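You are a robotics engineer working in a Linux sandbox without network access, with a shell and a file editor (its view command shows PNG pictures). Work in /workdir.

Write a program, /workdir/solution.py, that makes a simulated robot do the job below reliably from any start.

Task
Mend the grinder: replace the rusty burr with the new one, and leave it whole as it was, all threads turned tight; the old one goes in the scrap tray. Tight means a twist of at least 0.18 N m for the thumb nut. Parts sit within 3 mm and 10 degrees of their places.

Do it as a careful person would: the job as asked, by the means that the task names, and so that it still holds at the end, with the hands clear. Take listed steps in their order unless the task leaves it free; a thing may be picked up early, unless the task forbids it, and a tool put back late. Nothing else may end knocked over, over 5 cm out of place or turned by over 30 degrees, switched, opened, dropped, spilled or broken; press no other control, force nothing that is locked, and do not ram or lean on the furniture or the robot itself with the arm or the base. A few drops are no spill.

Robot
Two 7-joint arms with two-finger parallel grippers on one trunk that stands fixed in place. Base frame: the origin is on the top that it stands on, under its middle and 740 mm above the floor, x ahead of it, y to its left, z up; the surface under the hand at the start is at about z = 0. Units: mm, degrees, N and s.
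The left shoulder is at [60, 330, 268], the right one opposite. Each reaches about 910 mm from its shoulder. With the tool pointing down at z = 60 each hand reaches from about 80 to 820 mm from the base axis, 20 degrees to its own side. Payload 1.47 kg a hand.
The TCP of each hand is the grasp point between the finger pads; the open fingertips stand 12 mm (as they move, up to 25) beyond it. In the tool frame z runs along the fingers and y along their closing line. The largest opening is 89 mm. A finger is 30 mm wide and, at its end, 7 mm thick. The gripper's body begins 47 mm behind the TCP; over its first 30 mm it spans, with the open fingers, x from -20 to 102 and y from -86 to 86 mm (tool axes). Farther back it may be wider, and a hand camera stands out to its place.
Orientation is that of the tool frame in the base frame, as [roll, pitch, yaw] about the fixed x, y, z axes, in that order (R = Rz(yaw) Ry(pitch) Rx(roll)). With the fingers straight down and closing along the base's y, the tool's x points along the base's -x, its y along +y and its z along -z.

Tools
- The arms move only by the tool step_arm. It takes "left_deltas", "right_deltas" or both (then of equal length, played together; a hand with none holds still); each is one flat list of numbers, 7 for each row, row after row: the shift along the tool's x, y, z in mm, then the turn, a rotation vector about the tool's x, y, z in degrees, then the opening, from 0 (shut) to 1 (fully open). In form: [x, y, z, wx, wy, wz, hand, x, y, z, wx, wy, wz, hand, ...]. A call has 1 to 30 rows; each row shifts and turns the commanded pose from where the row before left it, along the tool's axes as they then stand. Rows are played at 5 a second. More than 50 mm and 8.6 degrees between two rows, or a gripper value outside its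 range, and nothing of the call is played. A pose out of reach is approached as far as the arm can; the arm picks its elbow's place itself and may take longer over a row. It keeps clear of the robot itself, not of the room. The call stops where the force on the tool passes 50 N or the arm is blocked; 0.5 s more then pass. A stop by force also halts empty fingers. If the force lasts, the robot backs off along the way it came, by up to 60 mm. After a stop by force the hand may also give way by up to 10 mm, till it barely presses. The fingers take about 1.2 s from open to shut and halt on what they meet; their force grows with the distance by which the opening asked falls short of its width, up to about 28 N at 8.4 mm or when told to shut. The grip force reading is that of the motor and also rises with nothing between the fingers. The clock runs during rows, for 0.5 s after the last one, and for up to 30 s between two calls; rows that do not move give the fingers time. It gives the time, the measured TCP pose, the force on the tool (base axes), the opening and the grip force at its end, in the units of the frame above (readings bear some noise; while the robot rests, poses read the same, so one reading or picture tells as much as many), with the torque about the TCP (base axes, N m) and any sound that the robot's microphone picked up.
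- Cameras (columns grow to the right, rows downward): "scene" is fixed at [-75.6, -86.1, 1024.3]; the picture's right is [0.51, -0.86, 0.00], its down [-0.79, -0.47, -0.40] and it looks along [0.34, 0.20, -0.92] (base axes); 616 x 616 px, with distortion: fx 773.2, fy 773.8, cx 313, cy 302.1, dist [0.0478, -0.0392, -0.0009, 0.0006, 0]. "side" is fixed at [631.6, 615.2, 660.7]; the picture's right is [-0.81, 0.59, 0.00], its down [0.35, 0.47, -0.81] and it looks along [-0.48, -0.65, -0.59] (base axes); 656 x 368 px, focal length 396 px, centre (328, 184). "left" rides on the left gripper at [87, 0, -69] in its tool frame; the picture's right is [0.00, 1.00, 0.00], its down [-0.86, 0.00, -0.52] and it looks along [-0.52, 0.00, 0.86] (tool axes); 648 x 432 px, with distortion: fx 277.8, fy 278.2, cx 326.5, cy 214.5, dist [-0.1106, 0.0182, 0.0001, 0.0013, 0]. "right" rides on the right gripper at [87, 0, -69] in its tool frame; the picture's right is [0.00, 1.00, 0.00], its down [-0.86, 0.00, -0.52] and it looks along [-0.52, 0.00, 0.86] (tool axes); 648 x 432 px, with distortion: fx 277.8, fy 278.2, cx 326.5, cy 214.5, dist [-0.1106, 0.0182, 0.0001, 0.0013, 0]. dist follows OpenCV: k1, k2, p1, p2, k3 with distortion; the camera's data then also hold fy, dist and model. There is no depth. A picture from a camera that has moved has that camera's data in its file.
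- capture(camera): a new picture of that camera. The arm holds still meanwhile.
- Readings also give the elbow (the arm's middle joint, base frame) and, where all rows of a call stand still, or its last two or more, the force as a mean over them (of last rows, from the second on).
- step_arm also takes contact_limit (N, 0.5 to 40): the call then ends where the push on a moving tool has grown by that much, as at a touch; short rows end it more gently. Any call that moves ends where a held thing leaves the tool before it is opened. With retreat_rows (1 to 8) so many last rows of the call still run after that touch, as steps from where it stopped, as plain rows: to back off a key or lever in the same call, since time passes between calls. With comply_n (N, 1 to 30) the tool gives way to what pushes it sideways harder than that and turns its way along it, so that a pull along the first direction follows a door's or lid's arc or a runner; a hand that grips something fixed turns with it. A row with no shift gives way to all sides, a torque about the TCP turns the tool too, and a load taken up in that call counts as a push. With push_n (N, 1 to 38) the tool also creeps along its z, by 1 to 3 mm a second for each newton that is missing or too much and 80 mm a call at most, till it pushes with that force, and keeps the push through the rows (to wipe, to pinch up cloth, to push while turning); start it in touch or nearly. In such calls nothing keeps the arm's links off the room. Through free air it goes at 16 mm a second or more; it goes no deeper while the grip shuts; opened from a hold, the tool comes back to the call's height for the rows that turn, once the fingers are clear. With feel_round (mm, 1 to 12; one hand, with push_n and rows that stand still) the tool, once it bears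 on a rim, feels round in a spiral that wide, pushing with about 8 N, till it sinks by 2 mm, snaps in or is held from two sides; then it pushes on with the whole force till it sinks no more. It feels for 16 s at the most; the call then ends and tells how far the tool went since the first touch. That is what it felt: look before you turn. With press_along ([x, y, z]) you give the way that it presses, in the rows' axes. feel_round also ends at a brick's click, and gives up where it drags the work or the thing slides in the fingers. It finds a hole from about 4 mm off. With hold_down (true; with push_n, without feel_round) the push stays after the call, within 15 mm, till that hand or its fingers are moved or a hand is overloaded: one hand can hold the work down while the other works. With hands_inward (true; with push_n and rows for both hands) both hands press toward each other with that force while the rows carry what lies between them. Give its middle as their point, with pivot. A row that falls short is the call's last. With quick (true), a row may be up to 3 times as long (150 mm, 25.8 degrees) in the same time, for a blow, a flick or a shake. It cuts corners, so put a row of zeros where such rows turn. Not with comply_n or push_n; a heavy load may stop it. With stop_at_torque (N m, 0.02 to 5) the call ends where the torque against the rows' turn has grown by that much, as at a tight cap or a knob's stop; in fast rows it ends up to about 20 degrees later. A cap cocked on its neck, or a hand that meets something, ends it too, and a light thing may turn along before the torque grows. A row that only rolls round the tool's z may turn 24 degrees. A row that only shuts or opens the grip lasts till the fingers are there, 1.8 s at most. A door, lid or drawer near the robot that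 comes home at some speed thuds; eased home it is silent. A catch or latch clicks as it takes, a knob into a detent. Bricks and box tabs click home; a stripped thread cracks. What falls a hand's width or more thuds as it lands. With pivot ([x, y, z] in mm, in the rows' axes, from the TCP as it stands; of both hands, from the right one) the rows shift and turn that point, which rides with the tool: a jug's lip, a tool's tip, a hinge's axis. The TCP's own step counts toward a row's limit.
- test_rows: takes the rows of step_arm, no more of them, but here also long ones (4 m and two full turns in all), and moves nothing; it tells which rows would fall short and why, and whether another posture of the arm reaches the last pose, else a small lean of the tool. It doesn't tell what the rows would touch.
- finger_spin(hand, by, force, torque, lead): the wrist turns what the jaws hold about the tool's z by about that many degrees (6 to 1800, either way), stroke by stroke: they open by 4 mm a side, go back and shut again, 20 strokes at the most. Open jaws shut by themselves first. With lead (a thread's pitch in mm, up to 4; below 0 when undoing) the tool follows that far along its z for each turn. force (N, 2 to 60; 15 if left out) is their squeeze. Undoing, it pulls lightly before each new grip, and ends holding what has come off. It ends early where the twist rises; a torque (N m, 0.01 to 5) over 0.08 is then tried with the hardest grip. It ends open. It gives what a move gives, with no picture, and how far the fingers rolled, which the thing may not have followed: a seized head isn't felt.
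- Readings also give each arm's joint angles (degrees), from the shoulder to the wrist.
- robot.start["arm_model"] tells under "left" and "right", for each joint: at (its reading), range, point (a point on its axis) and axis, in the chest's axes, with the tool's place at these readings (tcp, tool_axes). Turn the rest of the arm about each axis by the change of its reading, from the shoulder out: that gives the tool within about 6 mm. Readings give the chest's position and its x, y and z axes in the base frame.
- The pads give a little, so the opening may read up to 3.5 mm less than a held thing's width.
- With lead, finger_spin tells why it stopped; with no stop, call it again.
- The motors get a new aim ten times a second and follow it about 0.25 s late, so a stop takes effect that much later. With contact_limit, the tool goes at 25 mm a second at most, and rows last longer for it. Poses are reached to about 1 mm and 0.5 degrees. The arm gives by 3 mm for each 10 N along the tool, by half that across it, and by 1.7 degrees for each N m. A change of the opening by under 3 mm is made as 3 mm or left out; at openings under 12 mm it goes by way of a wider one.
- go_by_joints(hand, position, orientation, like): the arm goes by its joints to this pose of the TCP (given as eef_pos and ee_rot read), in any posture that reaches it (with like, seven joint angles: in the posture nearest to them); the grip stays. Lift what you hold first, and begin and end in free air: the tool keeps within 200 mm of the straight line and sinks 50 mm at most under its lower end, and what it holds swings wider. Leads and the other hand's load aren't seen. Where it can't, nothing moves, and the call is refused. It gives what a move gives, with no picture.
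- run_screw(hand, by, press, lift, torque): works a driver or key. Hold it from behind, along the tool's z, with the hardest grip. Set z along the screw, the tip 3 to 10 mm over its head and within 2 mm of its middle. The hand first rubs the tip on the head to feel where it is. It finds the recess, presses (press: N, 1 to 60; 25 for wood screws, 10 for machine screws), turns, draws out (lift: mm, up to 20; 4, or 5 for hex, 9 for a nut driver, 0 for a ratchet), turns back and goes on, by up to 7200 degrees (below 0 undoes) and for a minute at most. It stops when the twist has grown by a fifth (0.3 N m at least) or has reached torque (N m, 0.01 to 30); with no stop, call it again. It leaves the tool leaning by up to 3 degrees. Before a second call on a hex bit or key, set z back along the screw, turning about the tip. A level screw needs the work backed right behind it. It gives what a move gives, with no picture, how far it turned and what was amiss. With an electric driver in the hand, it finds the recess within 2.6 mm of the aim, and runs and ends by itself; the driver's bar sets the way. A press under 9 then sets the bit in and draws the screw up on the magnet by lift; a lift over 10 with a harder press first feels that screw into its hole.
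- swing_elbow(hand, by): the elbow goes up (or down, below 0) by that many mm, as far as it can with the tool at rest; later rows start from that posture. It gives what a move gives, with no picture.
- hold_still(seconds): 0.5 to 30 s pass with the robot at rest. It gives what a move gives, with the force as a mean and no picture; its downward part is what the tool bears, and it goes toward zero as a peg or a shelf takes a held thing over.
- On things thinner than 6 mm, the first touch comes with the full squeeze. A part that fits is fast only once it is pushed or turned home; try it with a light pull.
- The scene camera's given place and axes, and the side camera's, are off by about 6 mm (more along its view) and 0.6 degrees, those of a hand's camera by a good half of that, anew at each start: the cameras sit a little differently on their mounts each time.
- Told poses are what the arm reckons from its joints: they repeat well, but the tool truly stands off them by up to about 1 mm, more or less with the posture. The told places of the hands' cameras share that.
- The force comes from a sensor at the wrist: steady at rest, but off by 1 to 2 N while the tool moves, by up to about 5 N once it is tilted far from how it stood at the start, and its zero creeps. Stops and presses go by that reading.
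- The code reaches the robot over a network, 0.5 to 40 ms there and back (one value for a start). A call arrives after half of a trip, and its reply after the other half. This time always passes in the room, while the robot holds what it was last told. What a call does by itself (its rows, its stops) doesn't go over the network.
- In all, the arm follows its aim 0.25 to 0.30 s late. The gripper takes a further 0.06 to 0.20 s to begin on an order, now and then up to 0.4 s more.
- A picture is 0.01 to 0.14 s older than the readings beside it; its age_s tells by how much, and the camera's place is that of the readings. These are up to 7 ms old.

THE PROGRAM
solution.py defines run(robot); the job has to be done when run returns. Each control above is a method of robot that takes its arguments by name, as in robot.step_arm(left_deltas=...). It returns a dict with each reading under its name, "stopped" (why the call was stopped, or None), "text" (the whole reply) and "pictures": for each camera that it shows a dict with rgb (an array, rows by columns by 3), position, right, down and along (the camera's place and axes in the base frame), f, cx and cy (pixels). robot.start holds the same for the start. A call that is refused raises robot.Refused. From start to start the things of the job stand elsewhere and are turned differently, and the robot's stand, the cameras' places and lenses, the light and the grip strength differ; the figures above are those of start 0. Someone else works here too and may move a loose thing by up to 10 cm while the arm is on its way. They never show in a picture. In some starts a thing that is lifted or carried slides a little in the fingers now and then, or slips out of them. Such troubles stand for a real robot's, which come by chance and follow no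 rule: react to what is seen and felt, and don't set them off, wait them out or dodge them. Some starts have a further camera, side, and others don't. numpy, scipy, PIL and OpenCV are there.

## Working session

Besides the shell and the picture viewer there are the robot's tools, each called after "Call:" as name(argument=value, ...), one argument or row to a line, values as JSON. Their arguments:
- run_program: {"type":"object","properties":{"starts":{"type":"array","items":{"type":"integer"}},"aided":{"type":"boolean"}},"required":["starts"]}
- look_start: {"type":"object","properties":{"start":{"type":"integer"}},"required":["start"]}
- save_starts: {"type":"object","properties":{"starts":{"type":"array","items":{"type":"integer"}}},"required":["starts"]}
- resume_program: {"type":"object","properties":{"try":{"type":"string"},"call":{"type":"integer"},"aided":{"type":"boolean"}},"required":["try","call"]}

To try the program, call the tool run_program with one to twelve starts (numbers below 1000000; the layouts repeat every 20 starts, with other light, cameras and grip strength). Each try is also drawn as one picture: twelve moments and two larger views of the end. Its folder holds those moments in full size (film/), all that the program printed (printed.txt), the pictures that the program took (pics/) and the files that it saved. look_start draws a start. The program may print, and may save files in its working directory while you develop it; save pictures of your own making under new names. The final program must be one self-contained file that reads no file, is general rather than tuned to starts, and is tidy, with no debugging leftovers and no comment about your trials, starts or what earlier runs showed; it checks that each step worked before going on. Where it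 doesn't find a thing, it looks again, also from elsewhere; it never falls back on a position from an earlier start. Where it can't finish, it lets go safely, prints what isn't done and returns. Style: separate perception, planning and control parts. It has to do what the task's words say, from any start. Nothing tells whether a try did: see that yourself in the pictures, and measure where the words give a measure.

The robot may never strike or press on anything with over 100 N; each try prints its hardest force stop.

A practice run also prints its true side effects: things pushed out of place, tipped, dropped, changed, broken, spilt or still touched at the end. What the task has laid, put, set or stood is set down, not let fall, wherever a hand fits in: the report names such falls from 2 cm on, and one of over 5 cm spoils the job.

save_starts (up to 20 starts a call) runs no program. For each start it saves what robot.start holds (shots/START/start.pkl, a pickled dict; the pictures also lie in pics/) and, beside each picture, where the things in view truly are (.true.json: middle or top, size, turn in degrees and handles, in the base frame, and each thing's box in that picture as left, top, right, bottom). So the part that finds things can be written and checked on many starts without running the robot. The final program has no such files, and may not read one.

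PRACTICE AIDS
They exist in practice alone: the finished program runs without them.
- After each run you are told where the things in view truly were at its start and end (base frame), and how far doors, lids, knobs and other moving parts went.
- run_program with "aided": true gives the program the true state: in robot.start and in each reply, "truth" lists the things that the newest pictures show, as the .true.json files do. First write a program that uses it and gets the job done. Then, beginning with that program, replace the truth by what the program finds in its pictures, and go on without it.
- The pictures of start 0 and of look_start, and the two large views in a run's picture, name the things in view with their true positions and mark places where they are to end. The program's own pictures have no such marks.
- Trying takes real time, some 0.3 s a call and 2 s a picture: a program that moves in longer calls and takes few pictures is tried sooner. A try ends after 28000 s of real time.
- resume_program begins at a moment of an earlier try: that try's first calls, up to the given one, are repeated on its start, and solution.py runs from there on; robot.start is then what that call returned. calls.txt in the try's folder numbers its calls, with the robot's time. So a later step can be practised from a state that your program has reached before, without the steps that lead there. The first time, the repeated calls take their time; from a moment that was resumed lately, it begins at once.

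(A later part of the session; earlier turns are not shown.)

View /workdir/runs/056_start246/film.png

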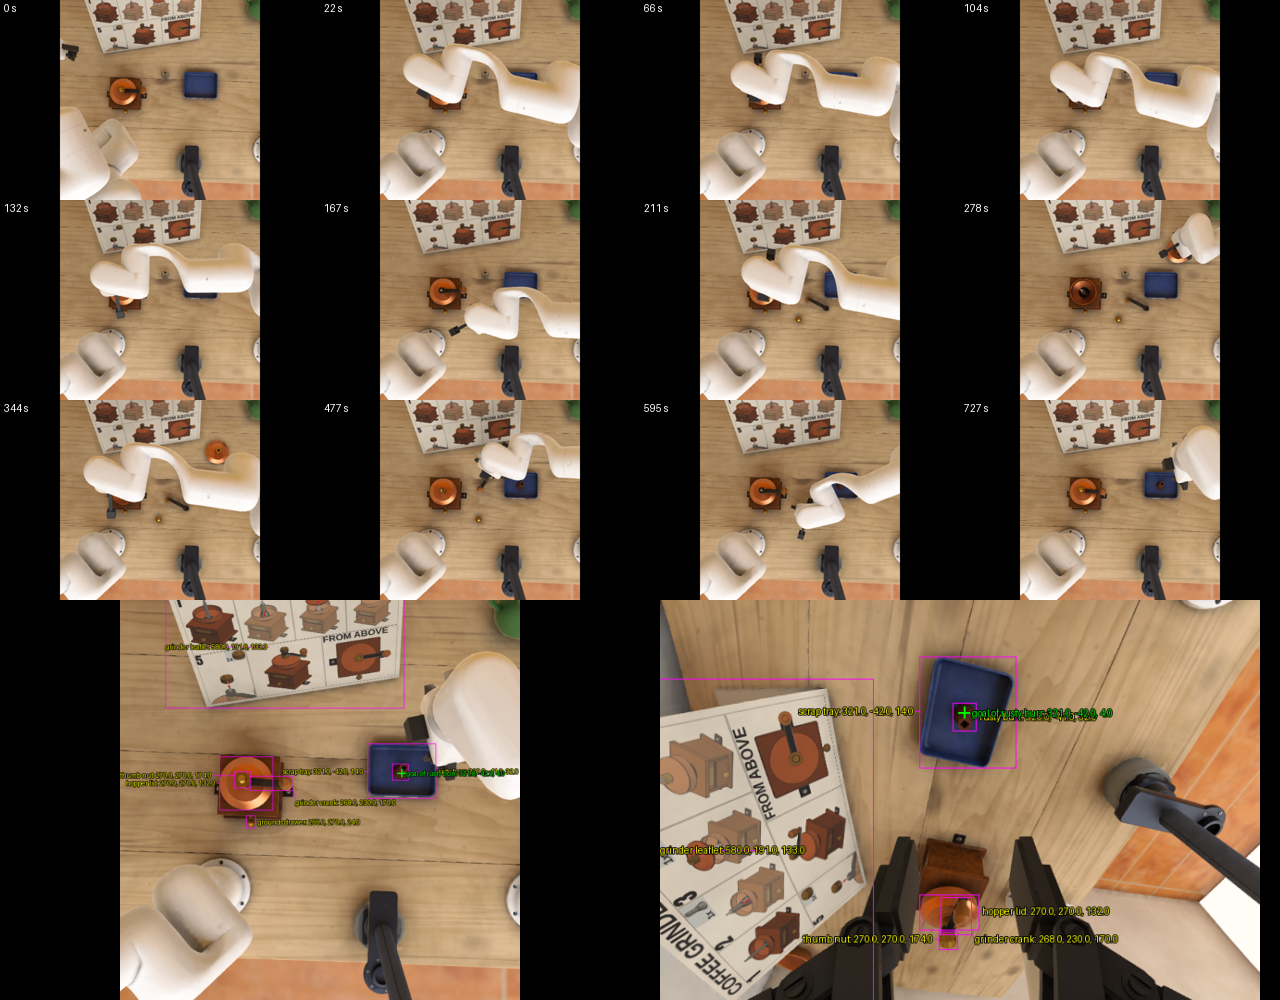

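View /workdir/runs/056_start239/film.png

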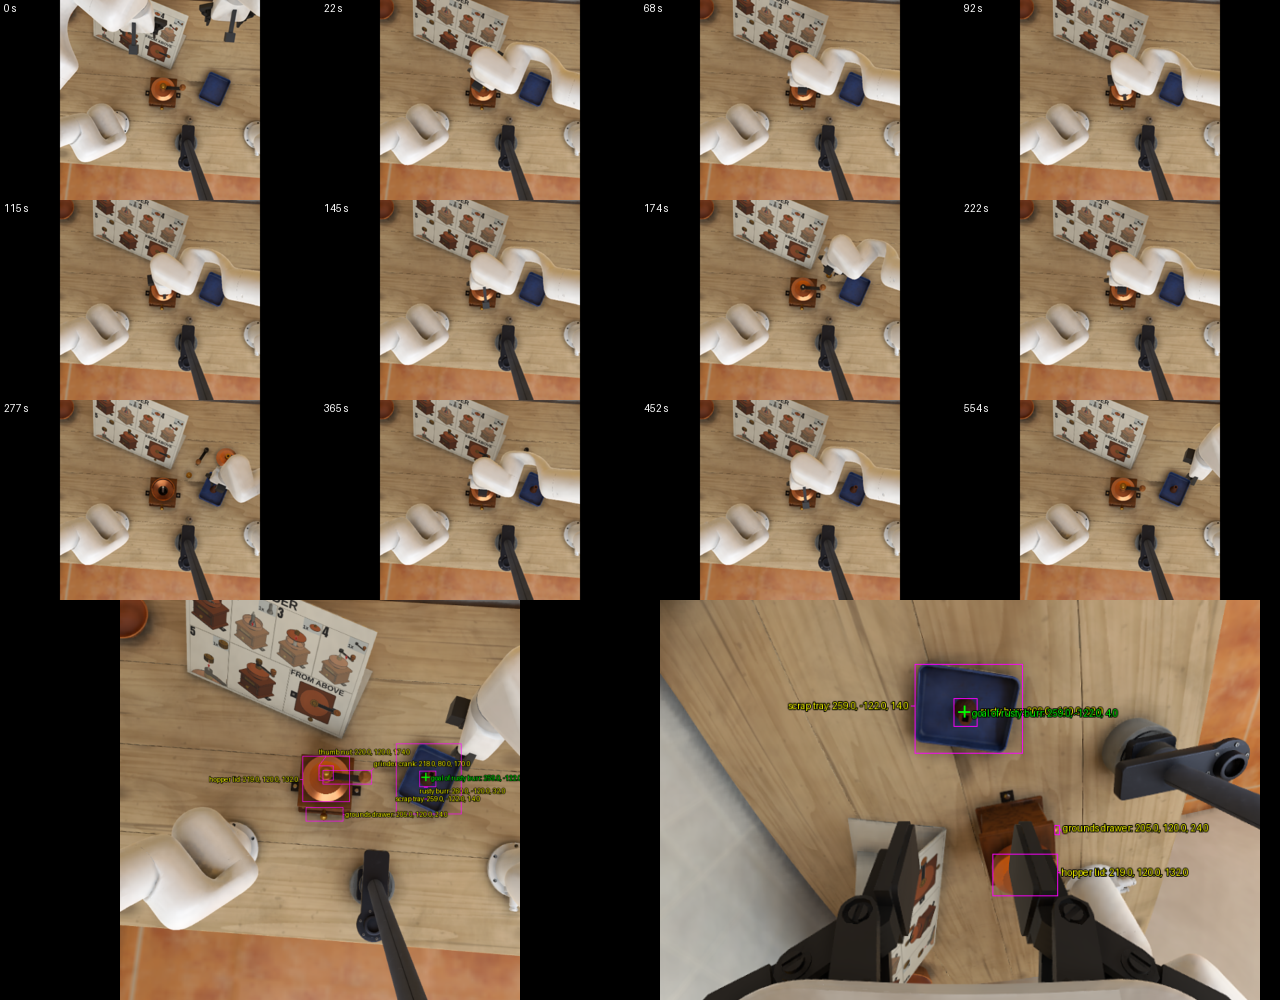

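Call:
run_program(
  starts=[248,249,250,251,252,253,254,255,1022,1025,1026,1038],
  aided=false,
)

```text
start 248: the program ran to its end; ended at 480 s after 355 calls; force stops 0; side effects: none; picture: runs/057_start248/film.png
truly, at the start (base frame, mm): new burr middle [328.0, 22.0, 28.0], turned -88.0 degrees; hopper lid middle [220.0, 70.0, 132.0], turned -90.0 degrees; grinder crank middle [220.0, 29.0, 170.0], turned -90.0 degrees; thumb nut middle [220.0, 70.0, 174.0], turned -90.0 degrees; scrap tray top [270.0, -240.0, 4.0], turned -90.0 degrees; grinder leaflet middle [482.0, 28.0, 133.0], turned -93.0 degrees; scrap tray middle [270.0, -240.0, 14.0], turned -90.0 degrees
truly, at the end (base frame, mm): new burr middle [220.0, 70.0, 94.0], turned -90.0 degrees; hopper lid middle [220.0, 70.0, 132.0], turned -90.0 degrees; grinder crank middle [218.0, 30.0, 170.0], turned -93.0 degrees; thumb nut middle [220.0, 70.0, 174.0], turned -90.0 degrees; rusty burr middle [273.0, -238.0, 32.0], turned -150.0 degrees; scrap tray top [270.0, -240.0, 4.0], turned -90.0 degrees; scrap tray middle [270.0, -240.0, 14.0], turned -90.0 degrees; grinder leaflet middle [482.0, 28.0, 133.0], turned -93.0 degrees; grounds drawer middle [205.0, 70.0, 24.0], slid to 0.0 (shut 0.0, open 60.0)
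truly, parts that move: grounds drawer slides from 0 (shut) to 60 (open) mm: 0 at the start, 0 to 0 on the way, 0 at the end
Done: the new burr is in, the thumb nut is tight and the rusty burr is in the scrap tray.

start 249: the program ran to its end; ended at 472 s after 356 calls; force stops 0; side effects: none; picture: runs/057_start249/film.png
truly, at the start (base frame, mm): new burr middle [382.0, 133.0, 28.0], turned 164.0 degrees; hopper lid middle [270.0, 120.0, 132.0], turned -90.0 degrees; grinder crank middle [270.0, 79.0, 170.0], turned -90.0 degrees; thumb nut middle [270.0, 120.0, 174.0], turned -90.0 degrees; scrap tray top [314.0, -73.0, 4.0], turned -26.0 degrees; grinder leaflet middle [569.0, 145.0, 133.0], turned -77.0 degrees; grounds drawer middle [255.0, 120.0, 24.0], slid to 0.0 (shut 0.0, open 60.0)
truly, at the end (base frame, mm): new burr middle [270.0, 120.0, 94.0], turned 180.0 degrees; hopper lid middle [270.0, 121.0, 132.0], turned -90.0 degrees; grinder crank middle [268.0, 80.0, 170.0], turned -93.0 degrees; thumb nut middle [270.0, 120.0, 174.0], turned 57.0 degrees; rusty burr middle [316.0, -71.0, 32.0], turned -115.0 degrees; scrap tray top [314.0, -73.0, 4.0], turned -26.0 degrees; scrap tray middle [314.0, -73.0, 14.0], turned -26.0 degrees; grounds drawer middle [255.0, 120.0, 24.0], slid to 0.0 (shut 0.0, open 60.0); grinder leaflet middle [569.0, 145.0, 133.0], turned -77.0 degrees
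truly, parts that move: grounds drawer slides from 0 (shut) to 60 (open) mm: 0 at the start, 0 to 0 on the way, 0 at the end
Done: the new burr is in, the thumb nut is tight and the rusty burr is in the scrap tray.

start 250: the program ran to its end; ended at 577 s after 418 calls; force stops 0; side effects: none; picture: runs/057_start250/film.png
truly, at the start (base frame, mm): new burr middle [240.0, 38.0, 28.0], turned -77.0 degrees; hopper lid middle [270.0, 170.0, 132.0], turned -90.0 degrees; grinder crank middle [270.0, 129.0, 170.0], turned -90.0 degrees; thumb nut middle [270.0, 170.0, 174.0], turned -90.0 degrees; scrap tray top [320.0, -140.0, 4.0], turned -90.0 degrees; grinder leaflet middle [522.0, 264.0, 133.0], turned -107.0 degrees; scrap tray middle [320.0, -140.0, 14.0], turned -90.0 degrees; grounds drawer middle [255.0, 170.0, 24.0], slid to 0.0 (shut 0.0, open 60.0)
truly, at the end (base frame, mm): new burr middle [270.0, 169.0, 94.0], turned -90.0 degrees; hopper lid middle [270.0, 170.0, 132.0], turned -91.0 degrees; grinder crank middle [268.0, 130.0, 170.0], turned -93.0 degrees; thumb nut middle [270.0, 170.0, 174.0], turned -95.0 degrees; rusty burr middle [319.0, -140.0, 32.0], turned -120.0 degrees; scrap tray top [320.0, -140.0, 4.0], turned -90.0 degrees; scrap tray middle [320.0, -140.0, 14.0], turned -90.0 degrees; grounds drawer middle [255.0, 170.0, 24.0], slid to 0.0 (shut 0.0, open 60.0)
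truly, parts that move: grounds drawer slides from 0 (shut) to 60 (open) mm: 0 at the start, 0 to 0 on the way, 0 at the end
thumb nut: it slipped from the fingers
Done: the new burr is in, the thumb nut is tight and the rusty burr is in the scrap tray.

start 251: the program ran to its end; ended at 536 s after 382 calls; force stops 0; side effects: none; picture: runs/057_start251/film.png
truly, at the start (base frame, mm): new burr middle [182.0, 9.0, 28.0], turned 47.0 degrees; hopper lid middle [220.0, 170.0, 132.0], turned -90.0 degrees; grinder crank middle [220.0, 129.0, 170.0], turned -90.0 degrees; thumb nut middle [220.0, 170.0, 174.0], turned -90.0 degrees; scrap tray top [270.0, -140.0, 4.0], turned -90.0 degrees; grinder leaflet middle [489.0, 184.0, 133.0], turned -91.0 degrees; scrap tray middle [270.0, -140.0, 14.0], turned -90.0 degrees; grounds drawer middle [205.0, 170.0, 24.0], slid to 0.0 (shut 0.0, open 60.0)
truly, at the end (base frame, mm): new burr middle [220.0, 170.0, 94.0], turned 90.0 degrees; hopper lid middle [220.0, 171.0, 132.0], turned -90.0 degrees; grinder crank middle [218.0, 130.0, 170.0], turned -93.0 degrees; thumb nut middle [220.0, 170.0, 174.0], turned -72.0 degrees; rusty burr middle [271.0, -139.0, 32.0], turned -120.0 degrees; scrap tray top [270.0, -140.0, 4.0], turned -90.0 degrees; scrap tray middle [270.0, -140.0, 14.0], turned -90.0 degrees; grounds drawer middle [205.0, 170.0, 24.0], slid to 0.0 (shut 0.0, open 60.0)
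truly, parts that move: grounds drawer slides from 0 (shut) to 60 (open) mm: 0 at the start, 0 to 0 on the way, 0 at the end
rusty burr: it slipped from the fingers
Done: the new burr is in, the thumb nut is tight and the rusty burr is in the scrap tray.

start 252: the program ran to its end; ended at 475 s after 354 calls; force stops 0; side effects: none; picture: runs/057_start252/film.png
truly, at the start (base frame, mm): new burr middle [131.0, 136.0, 28.0], turned 47.0 degrees; hopper lid middle [270.0, 70.0, 132.0], turned -90.0 degrees; grinder crank middle [270.0, 29.0, 170.0], turned -90.0 degrees; thumb nut middle [270.0, 70.0, 174.0], turned -90.0 degrees; scrap tray top [320.0, -240.0, 4.0], turned -90.0 degrees; grounds drawer middle [255.0, 70.0, 24.0], slid to 0.0 (shut 0.0, open 60.0); grinder leaflet middle [601.0, 120.0, 133.0], turned -102.0 degrees; scrap tray middle [320.0, -240.0, 14.0], turned -90.0 degrees
truly, at the end (base frame, mm): new burr middle [270.0, 70.0, 94.0], turned 0.0 degrees; hopper lid middle [269.0, 70.0, 132.0], turned -90.0 degrees; grinder crank middle [268.0, 30.0, 170.0], turned -93.0 degrees; thumb nut middle [270.0, 70.0, 174.0], turned -126.0 degrees; rusty burr middle [319.0, -240.0, 32.0], turned -120.0 degrees; scrap tray top [320.0, -240.0, 4.0], turned -90.0 degrees; scrap tray middle [320.0, -240.0, 14.0], turned -90.0 degrees; grounds drawer middle [255.0, 70.0, 24.0], slid to 0.0 (shut 0.0, open 60.0)
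truly, parts that move: grounds drawer slides from 0 (shut) to 60 (open) mm: 0 at the start, 0 to 0 on the way, 0 at the end
Done: the new burr is in, the thumb nut is tight and the rusty burr is in the scrap tray.

start 253: the program ran to its end; ended at 487 s after 348 calls; force stops 0; side effects: none; picture: runs/057_start253/film.png
truly, at the start (base frame, mm): new burr middle [335.0, 76.0, 28.0], turned -46.0 degrees; hopper lid middle [220.0, 70.0, 132.0], turned -90.0 degrees; grinder crank middle [220.0, 29.0, 170.0], turned -90.0 degrees; thumb nut middle [220.0, 70.0, 174.0], turned -90.0 degrees; scrap tray top [270.0, -240.0, 4.0], turned -90.0 degrees; grinder leaflet middle [521.0, 17.0, 133.0], turned -78.0 degrees; grounds drawer middle [205.0, 70.0, 24.0], slid to 0.0 (shut 0.0, open 60.0)
truly, at the end (base frame, mm): new burr middle [220.0, 70.0, 94.0], turned 0.0 degrees; hopper lid middle [220.0, 70.0, 132.0], turned -90.0 degrees; grinder crank middle [218.0, 30.0, 170.0], turned -93.0 degrees; thumb nut middle [220.0, 70.0, 174.0], turned -28.0 degrees; rusty burr middle [269.0, -238.0, 32.0], turned -120.0 degrees; scrap tray top [270.0, -240.0, 4.0], turned -90.0 degrees; scrap tray middle [270.0, -240.0, 14.0], turned -90.0 degrees; grinder leaflet middle [521.0, 17.0, 133.0], turned -78.0 degrees; grounds drawer middle [205.0, 70.0, 24.0], slid to 0.0 (shut 0.0, open 60.0)
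truly, parts that move: grounds drawer slides from 0 (shut) to 60 (open) mm: 0 at the start, 0 to 0 on the way, 0 at the end
Done: the new burr is in, the thumb nut is tight and the rusty burr is in the scrap tray.

start 254: the program ran to its end; ended at 691 s after 488 calls; force stops 0; side effects: none; picture: runs/057_start254/film.png
truly, at the start (base frame, mm): new burr middle [228.0, -32.0, 28.0], turned -147.0 degrees; hopper lid middle [270.0, 120.0, 132.0], turned -90.0 degrees; grinder crank middle [270.0, 79.0, 170.0], turned -90.0 degrees; thumb nut middle [270.0, 120.0, 174.0], turned -90.0 degrees; scrap tray top [320.0, -190.0, 4.0], turned -90.0 degrees; scrap tray middle [320.0, -190.0, 14.0], turned -90.0 degrees; grinder leaflet middle [529.0, 166.0, 133.0], turned -78.0 degrees; grounds drawer middle [255.0, 120.0, 24.0], slid to 0.0 (shut 0.0, open 60.0)
truly, at the end (base frame, mm): new burr middle [270.0, 120.0, 94.0], turned 179.0 degrees; hopper lid middle [269.0, 120.0, 132.0], turned -90.0 degrees; grinder crank middle [268.0, 80.0, 170.0], turned -93.0 degrees; thumb nut middle [270.0, 120.0, 174.0], turned -166.0 degrees; rusty burr middle [321.0, -187.0, 32.0], turned -120.0 degrees; scrap tray top [320.0, -190.0, 4.0], turned -90.0 degrees; scrap tray middle [320.0, -190.0, 14.0], turned -90.0 degrees; grounds drawer middle [255.0, 120.0, 24.0], slid to 0.0 (shut 0.0, open 60.0)
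truly, parts that move: grounds drawer slides from 0 (shut) to 60 (open) mm: 0 at the start, 0 to 0 on the way, 0 at the end
new burr: it slipped from the fingers
new burr: it slipped from the fingers
new burr: it slipped from the fingers
Done: the new burr is in, the thumb nut is tight and the rusty burr is in the scrap tray.

start 255: the program ran to its end; ended at 505 s after 366 calls; force stops 0; side effects: none; picture: runs/057_start255/film.png
truly, at the start (base frame, mm): new burr middle [152.0, -15.0, 28.0], turned -64.0 degrees; hopper lid middle [270.0, 120.0, 132.0], turned -90.0 degrees; grinder crank middle [270.0, 79.0, 170.0], turned -90.0 degrees; thumb nut middle [270.0, 120.0, 174.0], turned -90.0 degrees; scrap tray top [320.0, -190.0, 4.0], turned -90.0 degrees; scrap tray middle [320.0, -190.0, 14.0], turned -90.0 degrees; grinder leaflet middle [576.0, 102.0, 133.0], turned -108.0 degrees; grounds drawer middle [255.0, 120.0, 24.0], slid to 0.0 (shut 0.0, open 60.0)
truly, at the end (base frame, mm): new burr middle [270.0, 120.0, 94.0], turned -90.0 degrees; hopper lid middle [270.0, 120.0, 132.0], turned -90.0 degrees; grinder crank middle [268.0, 80.0, 170.0], turned -93.0 degrees; thumb nut middle [270.0, 120.0, 174.0], turned -46.0 degrees; rusty burr middle [323.0, -188.0, 32.0], turned -150.0 degrees; scrap tray top [320.0, -190.0, 4.0], turned -90.0 degrees; scrap tray middle [320.0, -190.0, 14.0], turned -90.0 degrees; grounds drawer middle [255.0, 120.0, 24.0], slid to 0.0 (shut 0.0, open 60.0)
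truly, parts that move: grounds drawer slides from 0 (shut) to 60 (open) mm: 0 at the start, 0 to 0 on the way, 0 at the end
Done: the new burr is in, the thumb nut is tight and the rusty burr is in the scrap tray.

start 1022: the program ran to its end; ended at 577 s after 438 calls; force stops 0; side effects: none; picture: runs/057_start1022/film.png
truly, at the start (base frame, mm): new burr middle [87.0, 222.0, 28.0], turned 141.0 degrees; hopper lid middle [220.0, 270.0, 132.0], turned -90.0 degrees; grinder crank middle [220.0, 229.0, 170.0], turned -90.0 degrees; thumb nut middle [220.0, 270.0, 174.0], turned -90.0 degrees; scrap tray top [270.0, -40.0, 4.0], turned -90.0 degrees; grinder leaflet middle [576.0, 212.0, 133.0], turned -98.0 degrees; scrap tray middle [270.0, -40.0, 14.0], turned -90.0 degrees; grounds drawer middle [205.0, 270.0, 24.0], slid to 0.0 (shut 0.0, open 60.0)
truly, at the end (base frame, mm): new burr middle [221.0, 270.0, 94.0], turned 90.0 degrees; hopper lid middle [221.0, 270.0, 132.0], turned -90.0 degrees; grinder crank middle [218.0, 230.0, 170.0], turned -93.0 degrees; thumb nut middle [220.0, 270.0, 174.0], turned -68.0 degrees; rusty burr middle [269.0, -37.0, 32.0], turned -120.0 degrees; scrap tray top [270.0, -40.0, 4.0], turned -90.0 degrees; scrap tray middle [270.0, -40.0, 14.0], turned -90.0 degrees; grounds drawer middle [205.0, 270.0, 24.0], slid to 0.0 (shut 0.0, open 60.0)
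truly, parts that move: grounds drawer slides from 0 (shut) to 60 (open) mm: 0 at the start, 0 to 0 on the way, 0 at the end
Done: the new burr is in, the thumb nut is tight and the rusty burr is in the scrap tray.

start 1025: the program ran to its end; ended at 569 s after 416 calls; force stops 0; side effects: none; picture: runs/057_start1025/film.png
truly, at the start (base frame, mm): new burr middle [289.0, 107.0, 28.0], turned 135.0 degrees; hopper lid middle [220.0, 270.0, 132.0], turned -90.0 degrees; grinder crank middle [220.0, 229.0, 170.0], turned -90.0 degrees; thumb nut middle [220.0, 270.0, 174.0], turned -90.0 degrees; scrap tray top [270.0, -40.0, 4.0], turned -90.0 degrees; grinder leaflet middle [498.0, 150.0, 133.0], turned -96.0 degrees; scrap tray middle [270.0, -40.0, 14.0], turned -90.0 degrees; porch pitcher middle [610.0, -262.0, 69.0], turned -90.0 degrees
truly, at the end (base frame, mm): new burr middle [220.0, 269.0, 94.0], turned 180.0 degrees; hopper lid middle [220.0, 270.0, 132.0], turned -90.0 degrees; grinder crank middle [218.0, 230.0, 170.0], turned -93.0 degrees; thumb nut middle [220.0, 270.0, 174.0], turned -67.0 degrees; rusty burr middle [272.0, -39.0, 32.0], turned -120.0 degrees; scrap tray top [270.0, -40.0, 4.0], turned -90.0 degrees; scrap tray middle [270.0, -40.0, 14.0], turned -90.0 degrees; grinder leaflet middle [498.0, 150.0, 133.0], turned -96.0 degrees; grounds drawer middle [205.0, 270.0, 24.0], slid to 0.0 (shut 0.0, open 60.0)
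truly, parts that move: grounds drawer slides from 0 (shut) to 60 (open) mm: 0 at the start, 0 to 0 on the way, 0 at the end
Done: the new burr is in, the thumb nut is tight and the rusty burr is in the scrap tray.

start 1026: the program ran to its end; ended at 472 s after 355 calls; force stops 0; side effects: none; picture: runs/057_start1026/film.png
truly, at the start (base frame, mm): new burr middle [362.0, 110.0, 28.0], turned 128.0 degrees; hopper lid middle [270.0, 270.0, 132.0], turned -90.0 degrees; grinder crank middle [270.0, 229.0, 170.0], turned -90.0 degrees; thumb nut middle [270.0, 270.0, 174.0], turned -90.0 degrees; scrap tray top [320.0, -40.0, 4.0], turned -90.0 degrees; porch pitcher middle [660.0, -262.0, 69.0], turned -90.0 degrees
truly, at the end (base frame, mm): new burr middle [270.0, 270.0, 94.0], turned -180.0 degrees; hopper lid middle [270.0, 270.0, 132.0], turned -90.0 degrees; grinder crank middle [268.0, 230.0, 170.0], turned -93.0 degrees; thumb nut middle [270.0, 270.0, 174.0], turned -71.0 degrees; rusty burr middle [322.0, -39.0, 32.0], turned -121.0 degrees; scrap tray top [320.0, -40.0, 4.0], turned -90.0 degrees; scrap tray middle [320.0, -40.0, 14.0], turned -90.0 degrees; grinder leaflet middle [580.0, 191.0, 133.0], turned -79.0 degrees; grounds drawer middle [255.0, 270.0, 24.0], slid to 0.0 (shut 0.0, open 60.0)
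truly, parts that move: grounds drawer slides from 0 (shut) to 60 (open) mm: 0 at the start, 0 to 0 on the way, 0 at the end
Done: the new burr is in, the thumb nut is tight and the rusty burr is in the scrap tray.

start 1038: the program ran to its end; ended at 475 s after 327 calls; force stops 0; side effects: none; picture: runs/057_start1038/film.png
truly, at the start (base frame, mm): new burr middle [174.0, -20.0, 28.0], turned -84.0 degrees; hopper lid middle [220.0, 120.0, 132.0], turned -90.0 degrees; grinder crank middle [220.0, 79.0, 170.0], turned -90.0 degrees; thumb nut middle [220.0, 120.0, 174.0], turned -90.0 degrees; scrap tray top [323.0, -83.0, 4.0], turned 63.0 degrees
truly, at the end (base frame, mm): new burr middle [220.0, 120.0, 94.0], turned -90.0 degrees; hopper lid middle [220.0, 119.0, 132.0], turned -90.0 degrees; grinder crank middle [218.0, 80.0, 170.0], turned -93.0 degrees; thumb nut middle [220.0, 120.0, 174.0], turned -27.0 degrees; rusty burr middle [325.0, -82.0, 32.0], turned -117.0 degrees; scrap tray top [323.0, -83.0, 4.0], turned 63.0 degrees; scrap tray middle [323.0, -83.0, 14.0], turned 63.0 degrees; grinder leaflet middle [572.0, 70.0, 133.0], turned -87.0 degrees; grounds drawer middle [205.0, 120.0, 24.0], slid to 0.0 (shut 0.0, open 60.0)
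truly, parts that move: grounds drawer slides from 0 (shut) to 60 (open) mm: 0 at the start, 0 to 0 on the way, 0 at the end
Done: the new burr is in, the thumb nut is tight and the rusty burr is in the scrap tray.
```

```bash
cd /workdir && cmp solution.py runs/057_start1038/solution.py && cmp solution.py runs/056_start236/solution.py && echo "same file"; cat runs/05[67]_*/printed.txt | sed 's/^[a-z ]*: it/it/' | sort | uniq -c; echo "tries with slips: $(grep -l slipped runs/05[67]_*/printed.txt | wc -l)"; echo "--202:"; tail -4 runs/034_start202/printed.txt | cut -c1-220; echo "--force stops in logs:"; grep -l "passed its limit" runs/0[2-9]*/log.txt; grep -n -i "start [0-9]\|trial\|debug\|TODO" solution.py
```

```text
same file
     24 Done: the new burr is in, the thumb nut is tight and the rusty burr is in the scrap tray.
      2 it did not stay where it was set down
      4 it is not where it was
     12 it slipped from the fingers
tries with slips: 7
--202:
new burr: the arm was stopped (out of reach)
new burr: the arm was stopped (out of reach)
new burr: there is no way to its place
Stopped: the arm cannot make way for the other. Not done: fit the new burr; fit the lid; fit the crank; fit the thumb nut.
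--force stops in logs:
runs/026_start25/log.txt
runs/026_start28/log.txt
runs/037_start147/log.txt
runs/039_start202/log.txt
runs/042_start124/log.txt
runs/042_start128/log.txt
506:            trial = middle @ nudge(step[:6]) @ inv(middle) @ pose
508:            return np.concatenate([((picture.project(apply(trial, points), seat) - found) * across).sum(1) / reach
```

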